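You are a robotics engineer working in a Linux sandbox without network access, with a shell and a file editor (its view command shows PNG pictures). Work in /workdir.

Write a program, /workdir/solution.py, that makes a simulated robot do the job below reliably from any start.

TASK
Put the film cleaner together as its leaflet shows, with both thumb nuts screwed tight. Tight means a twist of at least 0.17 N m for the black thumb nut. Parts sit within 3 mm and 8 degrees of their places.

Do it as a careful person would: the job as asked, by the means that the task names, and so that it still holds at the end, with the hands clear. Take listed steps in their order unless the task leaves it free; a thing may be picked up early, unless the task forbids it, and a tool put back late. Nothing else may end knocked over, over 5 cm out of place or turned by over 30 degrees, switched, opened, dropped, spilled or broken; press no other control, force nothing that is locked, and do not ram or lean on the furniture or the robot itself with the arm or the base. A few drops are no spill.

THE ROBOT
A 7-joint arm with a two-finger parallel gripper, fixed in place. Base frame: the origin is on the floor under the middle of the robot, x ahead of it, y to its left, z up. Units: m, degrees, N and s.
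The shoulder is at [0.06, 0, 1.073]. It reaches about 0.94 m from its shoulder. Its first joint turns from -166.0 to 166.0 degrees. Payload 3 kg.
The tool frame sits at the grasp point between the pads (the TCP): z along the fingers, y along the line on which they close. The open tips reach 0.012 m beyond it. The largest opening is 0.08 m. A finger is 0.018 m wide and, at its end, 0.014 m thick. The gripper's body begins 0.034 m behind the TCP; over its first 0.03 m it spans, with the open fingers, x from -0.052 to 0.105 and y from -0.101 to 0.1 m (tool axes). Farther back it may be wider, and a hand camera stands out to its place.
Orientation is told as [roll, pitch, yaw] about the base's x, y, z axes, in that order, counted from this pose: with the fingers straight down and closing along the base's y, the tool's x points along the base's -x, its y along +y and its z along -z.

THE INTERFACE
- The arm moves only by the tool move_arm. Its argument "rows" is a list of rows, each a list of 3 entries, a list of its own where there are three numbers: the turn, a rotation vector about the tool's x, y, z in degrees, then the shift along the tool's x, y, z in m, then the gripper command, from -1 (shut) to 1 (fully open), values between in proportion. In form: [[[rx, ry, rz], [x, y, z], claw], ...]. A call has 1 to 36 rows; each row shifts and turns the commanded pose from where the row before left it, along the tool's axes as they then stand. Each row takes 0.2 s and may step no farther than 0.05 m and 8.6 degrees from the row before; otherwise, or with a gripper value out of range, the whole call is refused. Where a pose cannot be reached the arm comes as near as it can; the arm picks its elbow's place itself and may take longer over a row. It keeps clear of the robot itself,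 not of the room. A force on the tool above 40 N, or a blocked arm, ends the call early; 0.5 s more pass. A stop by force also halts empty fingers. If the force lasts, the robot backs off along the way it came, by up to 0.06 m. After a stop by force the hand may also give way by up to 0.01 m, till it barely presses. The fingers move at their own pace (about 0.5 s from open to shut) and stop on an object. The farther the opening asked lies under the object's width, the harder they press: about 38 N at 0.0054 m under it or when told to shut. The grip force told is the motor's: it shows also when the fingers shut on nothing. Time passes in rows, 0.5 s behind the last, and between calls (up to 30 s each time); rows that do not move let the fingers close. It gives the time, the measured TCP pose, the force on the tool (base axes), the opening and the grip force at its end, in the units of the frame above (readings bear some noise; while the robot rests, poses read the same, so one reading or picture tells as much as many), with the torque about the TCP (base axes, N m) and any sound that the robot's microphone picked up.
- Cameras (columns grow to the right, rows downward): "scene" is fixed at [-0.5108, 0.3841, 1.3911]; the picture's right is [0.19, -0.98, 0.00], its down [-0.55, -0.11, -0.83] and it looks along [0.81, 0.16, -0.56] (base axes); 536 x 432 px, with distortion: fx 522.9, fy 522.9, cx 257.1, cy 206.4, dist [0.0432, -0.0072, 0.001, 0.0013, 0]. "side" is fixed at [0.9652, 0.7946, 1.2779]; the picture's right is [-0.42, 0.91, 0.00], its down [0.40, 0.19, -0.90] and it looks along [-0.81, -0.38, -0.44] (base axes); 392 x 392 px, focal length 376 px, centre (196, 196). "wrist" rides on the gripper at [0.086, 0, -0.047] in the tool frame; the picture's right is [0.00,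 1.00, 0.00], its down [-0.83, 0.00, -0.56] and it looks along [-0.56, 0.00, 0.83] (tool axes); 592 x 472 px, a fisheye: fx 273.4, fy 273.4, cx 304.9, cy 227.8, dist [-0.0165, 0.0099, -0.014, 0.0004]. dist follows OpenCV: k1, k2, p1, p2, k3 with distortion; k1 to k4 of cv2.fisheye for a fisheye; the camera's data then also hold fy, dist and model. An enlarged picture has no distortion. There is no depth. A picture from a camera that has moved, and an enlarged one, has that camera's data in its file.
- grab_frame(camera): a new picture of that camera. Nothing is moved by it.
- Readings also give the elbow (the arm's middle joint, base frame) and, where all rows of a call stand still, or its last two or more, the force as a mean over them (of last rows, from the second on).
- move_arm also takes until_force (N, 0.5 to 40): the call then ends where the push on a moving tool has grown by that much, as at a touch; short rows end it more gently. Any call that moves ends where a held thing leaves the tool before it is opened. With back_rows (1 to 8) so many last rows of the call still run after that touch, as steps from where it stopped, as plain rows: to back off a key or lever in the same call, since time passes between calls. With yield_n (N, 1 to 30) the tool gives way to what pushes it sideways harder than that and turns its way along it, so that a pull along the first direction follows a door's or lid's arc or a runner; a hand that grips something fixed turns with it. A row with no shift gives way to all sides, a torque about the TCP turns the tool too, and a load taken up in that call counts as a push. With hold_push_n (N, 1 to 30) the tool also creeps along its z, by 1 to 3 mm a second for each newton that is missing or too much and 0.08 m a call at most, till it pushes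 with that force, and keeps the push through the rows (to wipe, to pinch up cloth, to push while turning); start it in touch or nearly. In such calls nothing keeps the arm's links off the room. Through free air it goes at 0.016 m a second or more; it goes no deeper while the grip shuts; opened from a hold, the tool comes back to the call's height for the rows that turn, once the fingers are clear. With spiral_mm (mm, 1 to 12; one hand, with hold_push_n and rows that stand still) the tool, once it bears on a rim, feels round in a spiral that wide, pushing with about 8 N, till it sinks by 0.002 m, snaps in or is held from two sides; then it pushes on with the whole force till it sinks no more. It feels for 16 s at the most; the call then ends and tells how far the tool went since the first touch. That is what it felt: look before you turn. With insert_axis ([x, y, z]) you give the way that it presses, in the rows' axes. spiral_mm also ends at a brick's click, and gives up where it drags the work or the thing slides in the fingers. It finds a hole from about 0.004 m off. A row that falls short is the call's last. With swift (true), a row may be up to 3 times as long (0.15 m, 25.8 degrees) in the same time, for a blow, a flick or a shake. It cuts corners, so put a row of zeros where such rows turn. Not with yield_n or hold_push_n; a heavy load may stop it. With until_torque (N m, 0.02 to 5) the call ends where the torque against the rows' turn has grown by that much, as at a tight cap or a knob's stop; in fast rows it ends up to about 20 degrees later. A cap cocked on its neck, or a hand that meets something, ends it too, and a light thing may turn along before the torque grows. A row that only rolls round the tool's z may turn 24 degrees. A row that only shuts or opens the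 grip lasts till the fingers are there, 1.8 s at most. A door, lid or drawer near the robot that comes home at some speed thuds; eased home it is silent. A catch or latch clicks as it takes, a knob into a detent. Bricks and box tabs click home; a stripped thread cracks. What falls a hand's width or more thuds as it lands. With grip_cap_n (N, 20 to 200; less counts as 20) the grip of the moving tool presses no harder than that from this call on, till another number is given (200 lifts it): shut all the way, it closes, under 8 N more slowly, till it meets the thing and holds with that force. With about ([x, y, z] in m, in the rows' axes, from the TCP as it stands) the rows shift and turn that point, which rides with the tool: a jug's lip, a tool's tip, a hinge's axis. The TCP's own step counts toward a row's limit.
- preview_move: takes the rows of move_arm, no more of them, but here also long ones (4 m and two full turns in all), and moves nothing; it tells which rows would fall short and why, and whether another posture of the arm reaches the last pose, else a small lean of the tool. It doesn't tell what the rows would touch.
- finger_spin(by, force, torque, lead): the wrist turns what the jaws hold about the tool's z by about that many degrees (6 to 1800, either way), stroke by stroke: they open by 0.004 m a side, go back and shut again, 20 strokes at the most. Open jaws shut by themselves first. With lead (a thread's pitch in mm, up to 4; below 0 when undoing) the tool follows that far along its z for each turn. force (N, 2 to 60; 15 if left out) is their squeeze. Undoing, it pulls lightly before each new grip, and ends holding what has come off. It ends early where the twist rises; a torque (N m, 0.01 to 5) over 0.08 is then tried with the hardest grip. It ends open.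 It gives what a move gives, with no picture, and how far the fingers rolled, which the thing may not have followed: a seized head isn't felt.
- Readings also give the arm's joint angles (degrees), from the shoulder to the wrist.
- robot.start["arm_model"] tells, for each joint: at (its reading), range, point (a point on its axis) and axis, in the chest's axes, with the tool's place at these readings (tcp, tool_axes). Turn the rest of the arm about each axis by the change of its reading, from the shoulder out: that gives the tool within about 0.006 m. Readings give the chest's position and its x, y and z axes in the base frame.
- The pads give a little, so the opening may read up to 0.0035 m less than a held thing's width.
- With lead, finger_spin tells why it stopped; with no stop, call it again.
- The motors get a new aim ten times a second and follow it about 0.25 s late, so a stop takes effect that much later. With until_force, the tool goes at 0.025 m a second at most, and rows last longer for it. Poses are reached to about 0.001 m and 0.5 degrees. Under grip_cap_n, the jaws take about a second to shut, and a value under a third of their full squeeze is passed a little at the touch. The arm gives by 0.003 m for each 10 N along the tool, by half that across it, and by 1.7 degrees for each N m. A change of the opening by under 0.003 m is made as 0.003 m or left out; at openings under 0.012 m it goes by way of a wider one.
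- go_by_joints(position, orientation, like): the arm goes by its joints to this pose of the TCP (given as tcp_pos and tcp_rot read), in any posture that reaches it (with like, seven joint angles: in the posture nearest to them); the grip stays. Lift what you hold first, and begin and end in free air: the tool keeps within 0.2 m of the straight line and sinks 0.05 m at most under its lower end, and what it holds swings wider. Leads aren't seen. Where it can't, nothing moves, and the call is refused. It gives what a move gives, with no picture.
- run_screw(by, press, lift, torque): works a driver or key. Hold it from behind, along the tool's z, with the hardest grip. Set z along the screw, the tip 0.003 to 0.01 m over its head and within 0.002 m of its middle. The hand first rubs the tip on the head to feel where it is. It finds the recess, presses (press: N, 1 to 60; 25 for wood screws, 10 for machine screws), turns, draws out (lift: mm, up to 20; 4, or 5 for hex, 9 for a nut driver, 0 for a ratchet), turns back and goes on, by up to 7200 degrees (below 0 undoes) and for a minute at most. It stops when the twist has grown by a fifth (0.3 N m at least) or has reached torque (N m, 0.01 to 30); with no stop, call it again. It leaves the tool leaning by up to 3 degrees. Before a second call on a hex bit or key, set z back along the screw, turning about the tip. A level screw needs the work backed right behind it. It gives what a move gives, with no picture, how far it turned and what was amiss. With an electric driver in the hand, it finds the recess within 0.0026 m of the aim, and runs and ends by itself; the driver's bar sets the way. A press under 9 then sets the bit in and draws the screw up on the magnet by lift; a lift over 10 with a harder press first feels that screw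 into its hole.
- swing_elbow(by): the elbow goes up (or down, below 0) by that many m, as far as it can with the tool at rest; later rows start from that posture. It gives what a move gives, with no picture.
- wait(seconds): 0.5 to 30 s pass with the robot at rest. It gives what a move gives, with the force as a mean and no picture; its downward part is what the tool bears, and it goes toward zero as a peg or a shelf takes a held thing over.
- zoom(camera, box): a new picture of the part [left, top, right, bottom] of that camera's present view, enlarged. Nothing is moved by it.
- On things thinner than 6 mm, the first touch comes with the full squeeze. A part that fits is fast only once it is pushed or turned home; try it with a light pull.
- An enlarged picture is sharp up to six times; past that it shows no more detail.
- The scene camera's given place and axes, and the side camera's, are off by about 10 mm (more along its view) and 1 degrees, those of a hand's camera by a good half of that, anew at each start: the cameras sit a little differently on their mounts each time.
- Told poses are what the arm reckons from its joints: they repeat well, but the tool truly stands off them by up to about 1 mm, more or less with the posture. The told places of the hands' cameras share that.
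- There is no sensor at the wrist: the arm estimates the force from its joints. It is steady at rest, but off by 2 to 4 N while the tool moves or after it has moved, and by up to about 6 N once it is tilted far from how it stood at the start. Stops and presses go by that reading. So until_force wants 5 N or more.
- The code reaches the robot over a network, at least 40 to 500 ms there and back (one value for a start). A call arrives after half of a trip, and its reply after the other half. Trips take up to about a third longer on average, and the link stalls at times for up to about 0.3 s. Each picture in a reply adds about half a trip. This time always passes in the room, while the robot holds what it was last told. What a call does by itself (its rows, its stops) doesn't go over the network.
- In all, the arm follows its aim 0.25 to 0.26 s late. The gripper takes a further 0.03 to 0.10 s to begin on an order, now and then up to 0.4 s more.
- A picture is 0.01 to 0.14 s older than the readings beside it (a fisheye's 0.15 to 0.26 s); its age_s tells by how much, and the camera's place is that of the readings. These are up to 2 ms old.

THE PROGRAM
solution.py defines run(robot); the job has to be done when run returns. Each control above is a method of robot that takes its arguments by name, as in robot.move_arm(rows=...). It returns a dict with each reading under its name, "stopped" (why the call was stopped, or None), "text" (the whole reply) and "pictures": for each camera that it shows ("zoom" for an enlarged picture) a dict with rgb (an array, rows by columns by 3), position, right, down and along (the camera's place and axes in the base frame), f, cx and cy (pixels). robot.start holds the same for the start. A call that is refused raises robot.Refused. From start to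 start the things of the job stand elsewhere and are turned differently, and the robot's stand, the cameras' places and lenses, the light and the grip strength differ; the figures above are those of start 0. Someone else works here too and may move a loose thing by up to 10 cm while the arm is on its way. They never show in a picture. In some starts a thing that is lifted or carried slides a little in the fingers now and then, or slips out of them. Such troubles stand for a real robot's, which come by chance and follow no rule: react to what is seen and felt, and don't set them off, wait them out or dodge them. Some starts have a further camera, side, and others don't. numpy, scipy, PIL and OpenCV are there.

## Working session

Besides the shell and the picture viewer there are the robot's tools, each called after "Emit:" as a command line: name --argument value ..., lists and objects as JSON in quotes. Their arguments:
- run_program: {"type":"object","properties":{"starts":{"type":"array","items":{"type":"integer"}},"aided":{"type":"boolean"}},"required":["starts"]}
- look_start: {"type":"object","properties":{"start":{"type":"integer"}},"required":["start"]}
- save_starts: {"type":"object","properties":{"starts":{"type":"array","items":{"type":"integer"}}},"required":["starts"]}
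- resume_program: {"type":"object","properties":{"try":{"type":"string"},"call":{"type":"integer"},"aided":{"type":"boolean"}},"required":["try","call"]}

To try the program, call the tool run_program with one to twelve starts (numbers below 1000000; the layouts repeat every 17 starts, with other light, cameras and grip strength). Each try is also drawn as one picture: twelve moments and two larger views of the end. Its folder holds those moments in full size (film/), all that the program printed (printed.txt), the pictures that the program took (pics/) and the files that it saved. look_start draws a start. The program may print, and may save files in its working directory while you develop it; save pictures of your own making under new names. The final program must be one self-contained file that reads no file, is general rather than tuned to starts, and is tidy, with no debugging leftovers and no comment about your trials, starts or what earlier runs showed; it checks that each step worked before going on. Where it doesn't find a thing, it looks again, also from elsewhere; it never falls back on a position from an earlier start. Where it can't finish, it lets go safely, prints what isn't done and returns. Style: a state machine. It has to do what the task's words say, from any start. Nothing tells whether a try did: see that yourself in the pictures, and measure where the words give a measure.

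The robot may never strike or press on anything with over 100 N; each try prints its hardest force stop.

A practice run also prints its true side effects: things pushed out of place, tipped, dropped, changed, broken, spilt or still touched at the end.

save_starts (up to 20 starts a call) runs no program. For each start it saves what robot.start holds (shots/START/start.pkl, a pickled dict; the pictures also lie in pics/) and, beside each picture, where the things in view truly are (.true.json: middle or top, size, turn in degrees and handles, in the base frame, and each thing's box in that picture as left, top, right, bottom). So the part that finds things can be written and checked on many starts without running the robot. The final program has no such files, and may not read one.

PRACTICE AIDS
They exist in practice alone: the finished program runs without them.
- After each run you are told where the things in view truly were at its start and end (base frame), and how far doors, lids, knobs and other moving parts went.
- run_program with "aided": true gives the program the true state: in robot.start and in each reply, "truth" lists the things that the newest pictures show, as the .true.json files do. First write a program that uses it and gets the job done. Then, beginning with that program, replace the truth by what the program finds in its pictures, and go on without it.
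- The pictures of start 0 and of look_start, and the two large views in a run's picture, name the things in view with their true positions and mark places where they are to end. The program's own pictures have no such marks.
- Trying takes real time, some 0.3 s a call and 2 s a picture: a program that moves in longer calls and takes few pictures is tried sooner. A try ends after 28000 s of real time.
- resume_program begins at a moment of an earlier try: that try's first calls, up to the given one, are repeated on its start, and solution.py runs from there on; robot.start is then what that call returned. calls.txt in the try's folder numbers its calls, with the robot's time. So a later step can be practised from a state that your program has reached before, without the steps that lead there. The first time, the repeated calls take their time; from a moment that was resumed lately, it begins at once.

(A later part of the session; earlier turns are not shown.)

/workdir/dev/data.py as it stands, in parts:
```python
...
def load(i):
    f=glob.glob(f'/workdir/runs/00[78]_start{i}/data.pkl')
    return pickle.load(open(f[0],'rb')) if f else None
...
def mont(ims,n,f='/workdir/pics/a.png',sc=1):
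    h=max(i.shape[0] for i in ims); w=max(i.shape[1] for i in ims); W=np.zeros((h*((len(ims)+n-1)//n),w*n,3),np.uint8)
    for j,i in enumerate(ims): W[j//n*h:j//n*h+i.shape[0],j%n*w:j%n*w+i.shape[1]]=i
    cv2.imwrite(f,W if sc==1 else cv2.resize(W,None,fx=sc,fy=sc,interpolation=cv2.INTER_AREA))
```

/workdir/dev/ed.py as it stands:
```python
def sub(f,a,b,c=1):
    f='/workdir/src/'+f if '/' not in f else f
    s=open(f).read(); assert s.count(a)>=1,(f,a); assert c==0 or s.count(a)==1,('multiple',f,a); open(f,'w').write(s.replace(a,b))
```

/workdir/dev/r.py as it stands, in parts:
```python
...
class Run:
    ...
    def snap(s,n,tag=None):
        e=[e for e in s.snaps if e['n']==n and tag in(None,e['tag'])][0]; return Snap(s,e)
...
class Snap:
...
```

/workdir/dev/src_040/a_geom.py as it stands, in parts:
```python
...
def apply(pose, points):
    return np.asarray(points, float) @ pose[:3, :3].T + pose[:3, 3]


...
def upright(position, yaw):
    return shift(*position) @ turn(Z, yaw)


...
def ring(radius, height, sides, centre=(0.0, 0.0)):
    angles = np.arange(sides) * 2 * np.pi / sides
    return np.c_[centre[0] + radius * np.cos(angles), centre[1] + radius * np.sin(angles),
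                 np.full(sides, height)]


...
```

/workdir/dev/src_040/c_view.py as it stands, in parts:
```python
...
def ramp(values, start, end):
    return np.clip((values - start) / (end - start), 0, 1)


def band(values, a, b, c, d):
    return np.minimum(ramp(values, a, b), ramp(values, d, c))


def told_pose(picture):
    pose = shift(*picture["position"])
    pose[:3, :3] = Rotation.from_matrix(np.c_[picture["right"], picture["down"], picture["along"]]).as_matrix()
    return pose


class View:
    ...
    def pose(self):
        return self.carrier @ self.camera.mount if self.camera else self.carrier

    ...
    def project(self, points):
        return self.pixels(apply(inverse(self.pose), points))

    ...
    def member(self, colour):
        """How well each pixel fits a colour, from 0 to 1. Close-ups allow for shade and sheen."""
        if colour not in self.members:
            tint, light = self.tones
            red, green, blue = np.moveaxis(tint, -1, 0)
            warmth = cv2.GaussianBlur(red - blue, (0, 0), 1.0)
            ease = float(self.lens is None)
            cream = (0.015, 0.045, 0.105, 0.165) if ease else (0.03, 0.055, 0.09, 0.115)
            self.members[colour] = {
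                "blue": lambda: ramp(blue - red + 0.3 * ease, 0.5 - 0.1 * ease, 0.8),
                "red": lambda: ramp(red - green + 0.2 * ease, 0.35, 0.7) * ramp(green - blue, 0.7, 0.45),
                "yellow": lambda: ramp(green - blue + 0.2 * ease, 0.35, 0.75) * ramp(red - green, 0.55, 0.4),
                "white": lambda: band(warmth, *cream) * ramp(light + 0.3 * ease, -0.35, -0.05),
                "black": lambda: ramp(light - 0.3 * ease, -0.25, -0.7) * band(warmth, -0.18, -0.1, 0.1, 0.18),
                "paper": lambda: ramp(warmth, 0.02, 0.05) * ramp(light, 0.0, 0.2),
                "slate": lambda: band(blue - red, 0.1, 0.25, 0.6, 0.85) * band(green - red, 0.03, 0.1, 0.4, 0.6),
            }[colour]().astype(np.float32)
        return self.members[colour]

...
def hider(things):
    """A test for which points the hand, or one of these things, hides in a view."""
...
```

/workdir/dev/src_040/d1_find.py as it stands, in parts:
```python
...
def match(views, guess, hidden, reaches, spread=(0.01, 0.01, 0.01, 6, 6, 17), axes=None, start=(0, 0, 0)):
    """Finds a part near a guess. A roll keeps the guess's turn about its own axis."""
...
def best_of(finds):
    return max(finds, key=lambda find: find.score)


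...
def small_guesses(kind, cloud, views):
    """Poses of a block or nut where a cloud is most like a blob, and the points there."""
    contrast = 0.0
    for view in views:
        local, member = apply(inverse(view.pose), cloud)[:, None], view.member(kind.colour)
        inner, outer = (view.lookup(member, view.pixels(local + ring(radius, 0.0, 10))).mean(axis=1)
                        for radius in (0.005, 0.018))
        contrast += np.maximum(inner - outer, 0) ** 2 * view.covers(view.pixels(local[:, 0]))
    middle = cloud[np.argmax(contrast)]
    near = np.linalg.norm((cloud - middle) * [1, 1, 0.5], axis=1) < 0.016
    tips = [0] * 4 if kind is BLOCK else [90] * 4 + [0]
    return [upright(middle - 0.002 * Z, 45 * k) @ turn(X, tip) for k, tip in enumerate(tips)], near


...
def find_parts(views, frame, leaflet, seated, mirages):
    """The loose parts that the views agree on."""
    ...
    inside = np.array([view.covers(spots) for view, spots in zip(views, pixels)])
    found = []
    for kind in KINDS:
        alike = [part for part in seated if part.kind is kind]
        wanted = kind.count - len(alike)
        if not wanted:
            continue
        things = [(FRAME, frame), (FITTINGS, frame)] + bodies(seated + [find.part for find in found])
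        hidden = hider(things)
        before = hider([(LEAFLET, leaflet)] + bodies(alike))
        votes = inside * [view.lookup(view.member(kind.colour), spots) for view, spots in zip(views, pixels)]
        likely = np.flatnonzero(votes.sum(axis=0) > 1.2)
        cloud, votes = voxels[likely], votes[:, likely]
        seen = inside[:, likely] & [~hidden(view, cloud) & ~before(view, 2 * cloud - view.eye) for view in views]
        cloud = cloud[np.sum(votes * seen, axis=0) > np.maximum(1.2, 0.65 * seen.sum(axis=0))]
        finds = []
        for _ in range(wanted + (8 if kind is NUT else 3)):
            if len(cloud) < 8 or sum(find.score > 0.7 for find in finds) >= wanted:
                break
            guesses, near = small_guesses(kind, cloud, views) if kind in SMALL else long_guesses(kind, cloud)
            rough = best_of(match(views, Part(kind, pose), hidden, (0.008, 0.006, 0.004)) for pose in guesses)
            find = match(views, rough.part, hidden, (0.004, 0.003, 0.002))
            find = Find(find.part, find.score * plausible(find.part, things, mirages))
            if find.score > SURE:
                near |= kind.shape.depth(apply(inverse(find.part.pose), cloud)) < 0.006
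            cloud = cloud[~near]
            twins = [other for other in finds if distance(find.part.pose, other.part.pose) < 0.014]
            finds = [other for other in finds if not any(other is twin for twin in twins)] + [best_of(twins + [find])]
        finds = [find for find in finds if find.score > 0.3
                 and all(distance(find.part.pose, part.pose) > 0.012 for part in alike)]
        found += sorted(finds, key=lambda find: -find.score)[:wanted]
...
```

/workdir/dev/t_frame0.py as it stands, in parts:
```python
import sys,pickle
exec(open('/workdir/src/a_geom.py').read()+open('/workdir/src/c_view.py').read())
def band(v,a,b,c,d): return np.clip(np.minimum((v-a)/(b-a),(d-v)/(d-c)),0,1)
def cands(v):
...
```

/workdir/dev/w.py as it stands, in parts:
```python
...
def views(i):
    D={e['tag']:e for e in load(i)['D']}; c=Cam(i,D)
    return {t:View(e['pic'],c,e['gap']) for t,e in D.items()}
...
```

```bash
cd /workdir; export OMP_NUM_THREADS=1; cat > dev/t_nuts.py <<'E'
# nuts in stored surveys: true scores against mirage scores.  t_nuts.py OUT GLOB..
exec(open('/workdir/dev/r.py').read())
out=[]; G=globals(); pl=plausible; m0=match; last=[None]; cands=[]
def m2(*a,**k): last[0]=m0(*a,**k); return last[0]
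def p2(part,*a):
    r=pl(part,*a)
    if part.kind is NUT: cands.append((part.pose[:3,3].copy(),last[0].score*r))
    return r
G['match'],G['plausible']=m2,p2
for d in sorted(sum((glob.glob('/workdir/runs/'+g) for g in sys.argv[2:]),[])):
    R=Run(d); seen=None
    for e in R.snaps:
        if e['tag']!='survey': continue
        if e['seated'] not in (0,7,8) or e['seated']==0 and seen is not None: continue
        s=Snap(R,e); T={}
        for e2 in R.snaps:
            if e2['n']==e['n']:
                for t in e2['truth'] or []:
                    if t['name']=='black thumb nut' and t['centre'][2]<.86: T[tuple(t['centre'])]=1
        T=np.array(list(T)).reshape(-1,3); key=(e['seated'],T.round(2).tobytes())
        if key==seen and e['seated']!=8: continue
        seen=key; cands.clear(); found=[p for p in find_parts(s.views,s.frame,s.leaflet,s.seated,[]) if p.kind is NUT]
        out.append(dict(d=d[14:],n=e['n'],T=T,F=s.frame,cands=list(cands),found=[p.pose[:3,3] for p in found],want=2-max(0,e['seated']-7)))
pickle.dump(out,open(sys.argv[1],'wb'))
E
cat > dev/t_nuts_show.py <<'E'
import pickle,sys,numpy as np
O=sum((pickle.load(open(f,'rb')) for f in sys.argv[1:]),[]); ts=[]; ms=[]; miss=[]; zs=[]
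for o in O:
    B=lambda p:((o['F'][:3,:3].T@(p-o['F'][:3,3]))*1000).round().astype(int)
    for t in o['T']:
        c=[(s,p) for p,s in o['cands'] if np.linalg.norm((p-t)[:2])<.012]; sc=max([s for s,p in c],default=0); ts.append(sc)
        if c: zs.append(max(c,key=lambda x:x[0])[1][2]-t[2])
        if not any(np.linalg.norm((p-t)[:2])<.012 for p in o['found']): miss.append(f"{o['d']}:{o['n']}{B(t)}{sc:.2f}")
    if len(o['T'])==o['want']: ms.append(max([s for p,s in o['cands'] if np.linalg.norm((o['T']-p)[:,:2],axis=1).min()>.02],default=0))
print(len(O),'surveys',len(ts),'nuts; true pct 1,5,10,25,50',np.percentile(ts,[1,5,10,25,50]).round(2),'mirage pct 50,90,99',np.percentile(ms,[50,90,99]).round(2),'dz',np.percentile(zs,[0,1,50,99,100]).round(4))
print(len(miss),'missed',' '.join(miss[:14]))
E
(python3 dev/t_nuts.py /tmp/n0a.pkl '034_*' '037_*' > /tmp/o1.txt 2>&1 &); python3 dev/t_nuts.py /tmp/n0b.pkl '039_*' '043_*' 2>&1 | tail -3; while pgrep -f t_nuts.py >/dev/null; do sleep 2; done; tail -3 /tmp/o1.txt; python3 dev/t_nuts_show.py /tmp/n0a.pkl /tmp/n0b.pkl
```

```text
201 surveys 293 nuts; true pct 1,5,10,25,50 [0.   0.31 0.43 0.65 0.83] mirage pct 50,90,99 [0.   0.42 0.53] dz [-0.0111 -0.0098  0.0002  0.0047  0.0113]
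28 missed 037_start117:362[298 -10   7]0.30 037_start209:29[303 289   8]0.33 037_start209:341[303 289   8]0.38 037_start209:412[303 289   8]0.39 039_start306:595[117 -17  12]0.40 039_start306:641[117 -17  12]0.44 039_start306:656[117 -17  12]0.03 039_start306:693[117 -17  12]0.43 039_start306:728[117 -17  12]0.43 039_start309:29[123  56   7]0.37 039_start309:332[123  56   7]0.38 039_start314:505[-42 -80   7]0.00 043_start411:359[123  56   7]0.29 043_start413:30[303 289   7]0.00
```

```bash
cd /workdir; export OMP_NUM_THREADS=1; cp -r src /tmp/src_043; python3 - <<'E'
exec(open('dev/ed.py').read())
sub('src/c_view.py','''def told_pose(picture):''','''def blots(light, half=27):
    """How much darker each pixel is than what lies round it on all sides. Shadows seldom are."""
    closings = []
    for end in np.round(ring(half, 0.0, 16)[:8, :2]).astype(int):
        line = cv2.line(np.zeros((2 * half + 1,) * 2, np.uint8), (half - end).tolist(), (half + end).tolist(), 1)
        closings.append(cv2.morphologyEx(light, cv2.MORPH_CLOSE, line))
    return np.min(closings, axis=0) - light


def told_pose(picture):''')
sub('src/c_view.py','''                "black": lambda: ramp(light - 0.3 * ease, -0.25, -0.7) * band(warmth, -0.18, -0.1, 0.1, 0.18),''',
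'''                "black": lambda: ramp(light - 0.3 * ease, -0.25, -0.7) * band(warmth, -0.18, -0.1, 0.1, 0.18)
                * (ease or ramp(blots(light), 0.1, 0.35)),''')
sub('src/d1_find.py',"        hidden = hider(things)\n","        hidden = hider(things + [(LEAFLET, leaflet)])\n")
E
grep -n "def ring" -A5 src/a_geom.py
(python3 dev/t_nuts.py /tmp/n1a.pkl '034_*' '037_*' > /tmp/o1.txt 2>&1 &); python3 dev/t_nuts.py /tmp/n1b.pkl '039_*' '043_*' 2>&1 | tail -3; while pgrep -f t_nuts.py >/dev/null; do sleep 2; done; tail -3 /tmp/o1.txt; python3 dev/t_nuts_show.py /tmp/n1a.pkl /tmp/n1b.pkl
```

```text
140:def ring(radius, height, sides, centre=(0.0, 0.0)):
141-    angles = np.arange(sides) * 2 * np.pi / sides
142-    return np.c_[centre[0] + radius * np.cos(angles), centre[1] + radius * np.sin(angles),
143-                 np.full(sides, height)]
144-
145-
201 surveys 293 nuts; true pct 1,5,10,25,50 [0.37 0.43 0.48 0.74 0.83] mirage pct 50,90,99 [0.   0.25 0.41] dz [-0.0125 -0.0114  0.0002  0.0036  0.0095]
6 missed 039_start309:29[123  56   7]0.30 039_start309:332[123  56   7]0.00 039_start309:433[123  57   7]0.40 039_start314:505[-42 -80   7]0.00 043_start411:32[123  56   7]0.39 043_start411:359[123  56   7]0.41
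```

```bash
cd /workdir; export OMP_NUM_THREADS=1; python3 dev/t_nut.py 039_start309 332 | tail -9;  python3 dev/t_nut.py 039_start314 505 | tail -3; cat > /tmp/q.py <<'E'
exec(open('/workdir/dev/r.py').read())
ims=[]
for run,n,xy in (('039_start309',332,(.123,.056)),('039_start314',505,(-.042,-.08))):
    s=Run(run).snap(n,'survey'); p=apply(s.frame,[*xy,.0075])
    a=[];b=[]
    for v in s.views[:4]:
        q=np.clip(v.project(p).astype(int),40,[550,430]); c=lambda im:cv2.resize(im[q[1]-40:q[1]+40,q[0]-40:q[0]+40],None,fx=2.3,fy=2.3,interpolation=cv2.INTER_CUBIC)
        a.append(c(np.clip(v.rgb*1.4,0,255).astype(np.uint8)[...,::-1])); b.append(c((v.member('black')[...,None]*[255,255,255]).astype(np.uint8)))
    ims+=a+b
mont(ims,8)
E
python3 /tmp/q.py
```

```text
     [110.0  63.0  -4.0] score 0.47 plaus 1.00
     [263.0 115.0  11.0] score 0.16 plaus 1.00
     [133.0  73.0   3.0] score 0.31 plaus 1.00
     [134.0 -37.0   1.0] score 0.24 plaus 1.00
     [133.0  22.0  -1.0] score 0.22 plaus 1.00
     [67.0 -2.0 84.0] score 0.32 plaus 0.38
     [134.0  89.0   2.0] score 0.33 plaus 1.00
332 truth [282.8 126.2   7.4] score 0.84 filled 0.94 votes ['1.00', '1.00', '1.00', '0.71']
332 truth [122.5  55.7   7.4] score 0.41 filled 0.71 votes ['0.00h', '1.00', '1.00', '1.00']
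     [-55.0 -80.0   2.0] score 0.84 plaus 1.00
505 truth [-41.9 -80.0   7.1] score 0.25 filled 0.57 votes ['0.30', '1.00', '0.00h', '0.00h']
```

View /workdir/pics/a.png

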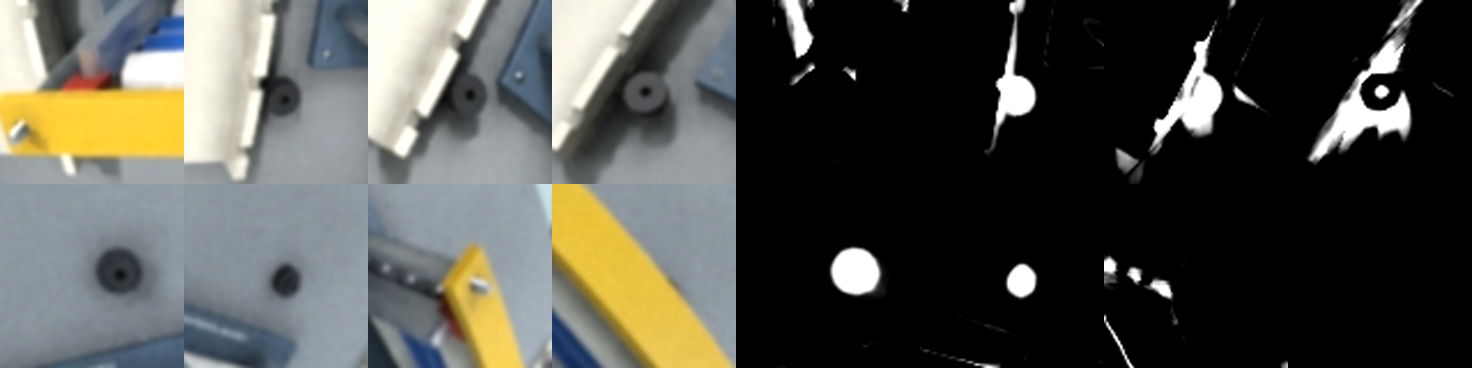

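```bash
cd /workdir; export OMP_NUM_THREADS=1; cp src/d1_find.py /tmp/d1_n1.py; python3 - <<'E'
exec(open('dev/ed.py').read())
sub('src/d1_find.py','''            rough = best_of(match(views, Part(kind, pose), hidden, (0.008, 0.006, 0.004)) for pose in guesses)
            find = match(views, rough.part, hidden, (0.004, 0.003, 0.002))
''','''            rough = best_of(match(views, Part(kind, pose), hidden, (0.008, 0.006, 0.004), spread) for pose in guesses)
            find = match(views, rough.part, hidden, (0.004, 0.003, 0.002), spread)
''')
sub('src/d1_find.py','''        finds = []
        for _ in range(wanted''','''        finds, spread = [], (0.01, 0.01, 0.0005 if kind is NUT else 0.01, 6, 6, 17)
        for _ in range(wanted''')
sub('src/d1_find.py','''    return [upright(middle - 0.002 * Z, 45 * k) @''','''    middle = np.maximum(middle - 0.002 * Z, [-9, -9, BENCH_HEIGHT + 0.008])
    return [upright(middle, 45 * k) @''')
E
(python3 dev/t_nuts.py /tmp/n2a.pkl '034_*' '037_*' > /tmp/o1.txt 2>&1 &); python3 dev/t_nuts.py /tmp/n2b.pkl '039_*' '043_*' 2>&1 | tail -3; while pgrep -f t_nuts.py >/dev/null; do sleep 2; done; tail -3 /tmp/o1.txt; python3 dev/t_nuts_show.py /tmp/n2a.pkl /tmp/n2b.pkl
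```

```text
201 surveys 293 nuts; true pct 1,5,10,25,50 [0.34 0.39 0.45 0.69 0.82] mirage pct 50,90,99 [0.   0.18 0.36] dz [-0.0031 -0.0031  0.001   0.007   0.0115]
0 missed 
```

```bash
cd /workdir; diff -r /tmp/src_043 src; cat solution.py | head -3; grep -n "enough" src/*.py | cut -c1-170
```

```text
diff -r /tmp/src_043/c_view.py src/c_view.py
12a13,21
> def blots(light, half=27):
>     """How much darker each pixel is than what lies round it on all sides. Shadows seldom are."""
>     closings = []
>     for end in np.round(ring(half, 0.0, 16)[:8, :2]).astype(int):
>         line = cv2.line(np.zeros((2 * half + 1,) * 2, np.uint8), (half - end).tolist(), (half + end).tolist(), 1)
>         closings.append(cv2.morphologyEx(light, cv2.MORPH_CLOSE, line))
>     return np.min(closings, axis=0) - light
> 
> 
109c118,119
<                 "black": lambda: ramp(light - 0.3 * ease, -0.25, -0.7) * band(warmth, -0.18, -0.1, 0.1, 0.18),
---
>                 "black": lambda: ramp(light - 0.3 * ease, -0.25, -0.7) * band(warmth, -0.18, -0.1, 0.1, 0.18)
>                 * (ease or ramp(blots(light), 0.1, 0.35)),
diff -r /tmp/src_043/d1_find.py src/d1_find.py
143c143,144
<     return [upright(middle - 0.002 * Z, 45 * k) @ turn(X, tip) for k, tip in enumerate(tips)], near
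---
>     middle = np.maximum(middle - 0.002 * Z, [-9, -9, BENCH_HEIGHT + 0.008])
>     return [upright(middle, 45 * k) @ turn(X, tip) for k, tip in enumerate(tips)], near
176c177
<         hidden = hider(things)
---
>         hidden = hider(things + [(LEAFLET, leaflet)])
183c184
<         finds = []
---
>         finds, spread = [], (0.01, 0.01, 0.0005 if kind is NUT else 0.01, 6, 6, 17)
188,189c189,190
<             rough = best_of(match(views, Part(kind, pose), hidden, (0.008, 0.006, 0.004)) for pose in guesses)
<             find = match(views, rough.part, hidden, (0.004, 0.003, 0.002))
---
>             rough = best_of(match(views, Part(kind, pose), hidden, (0.008, 0.006, 0.004), spread) for pose in guesses)
>             find = match(views, rough.part, hidden, (0.004, 0.003, 0.002), spread)
exec(open('/workdir/dev/hook.py').read())
src/g_job.py:78:    def enough(self):
src/g_job.py:163:        if find.score < self.enough - 0.15:
src/g_job.py:250:        if support < self.enough + 0.07 or abs(frame[2, 3] - BENCH_HEIGHT) > 0.003 + 0.002 * self.setbacks:
src/g_job.py:347:        if find.score < self.enough:
src/g_job.py:366:            if match(views[-1:], found, hidden, (0.001,), (0.0003,) * 3 + (0.3,) * 3).score < self.enough:
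src/g_job.py:387:        self.failed[-1], near_enough = tool, 0.003 if self.setbacks else 0.002
src/g_job.py:388:        if self.arm.follow([tool], 0.005, until_force=9) and distance(self.arm.pose, tool) > near_enough:
src/g_job.py:521:        if find.score > self.enough - 0.05 and askew < 7.5 and np.hypot(*offset[:2]) < 0.0026:
```

```bash
cd /workdir && ls && wc -l src/*.py
```

```text
dev
pics
runs
shots
solution.py
src
start0
   221 src/a_geom.py
   184 src/b_models.py
   155 src/c_view.py
   108 src/d0_fit.py
   337 src/d1_find.py
   208 src/e_arm.py
   421 src/f_plan.py
   570 src/g_job.py
  2204 total
```

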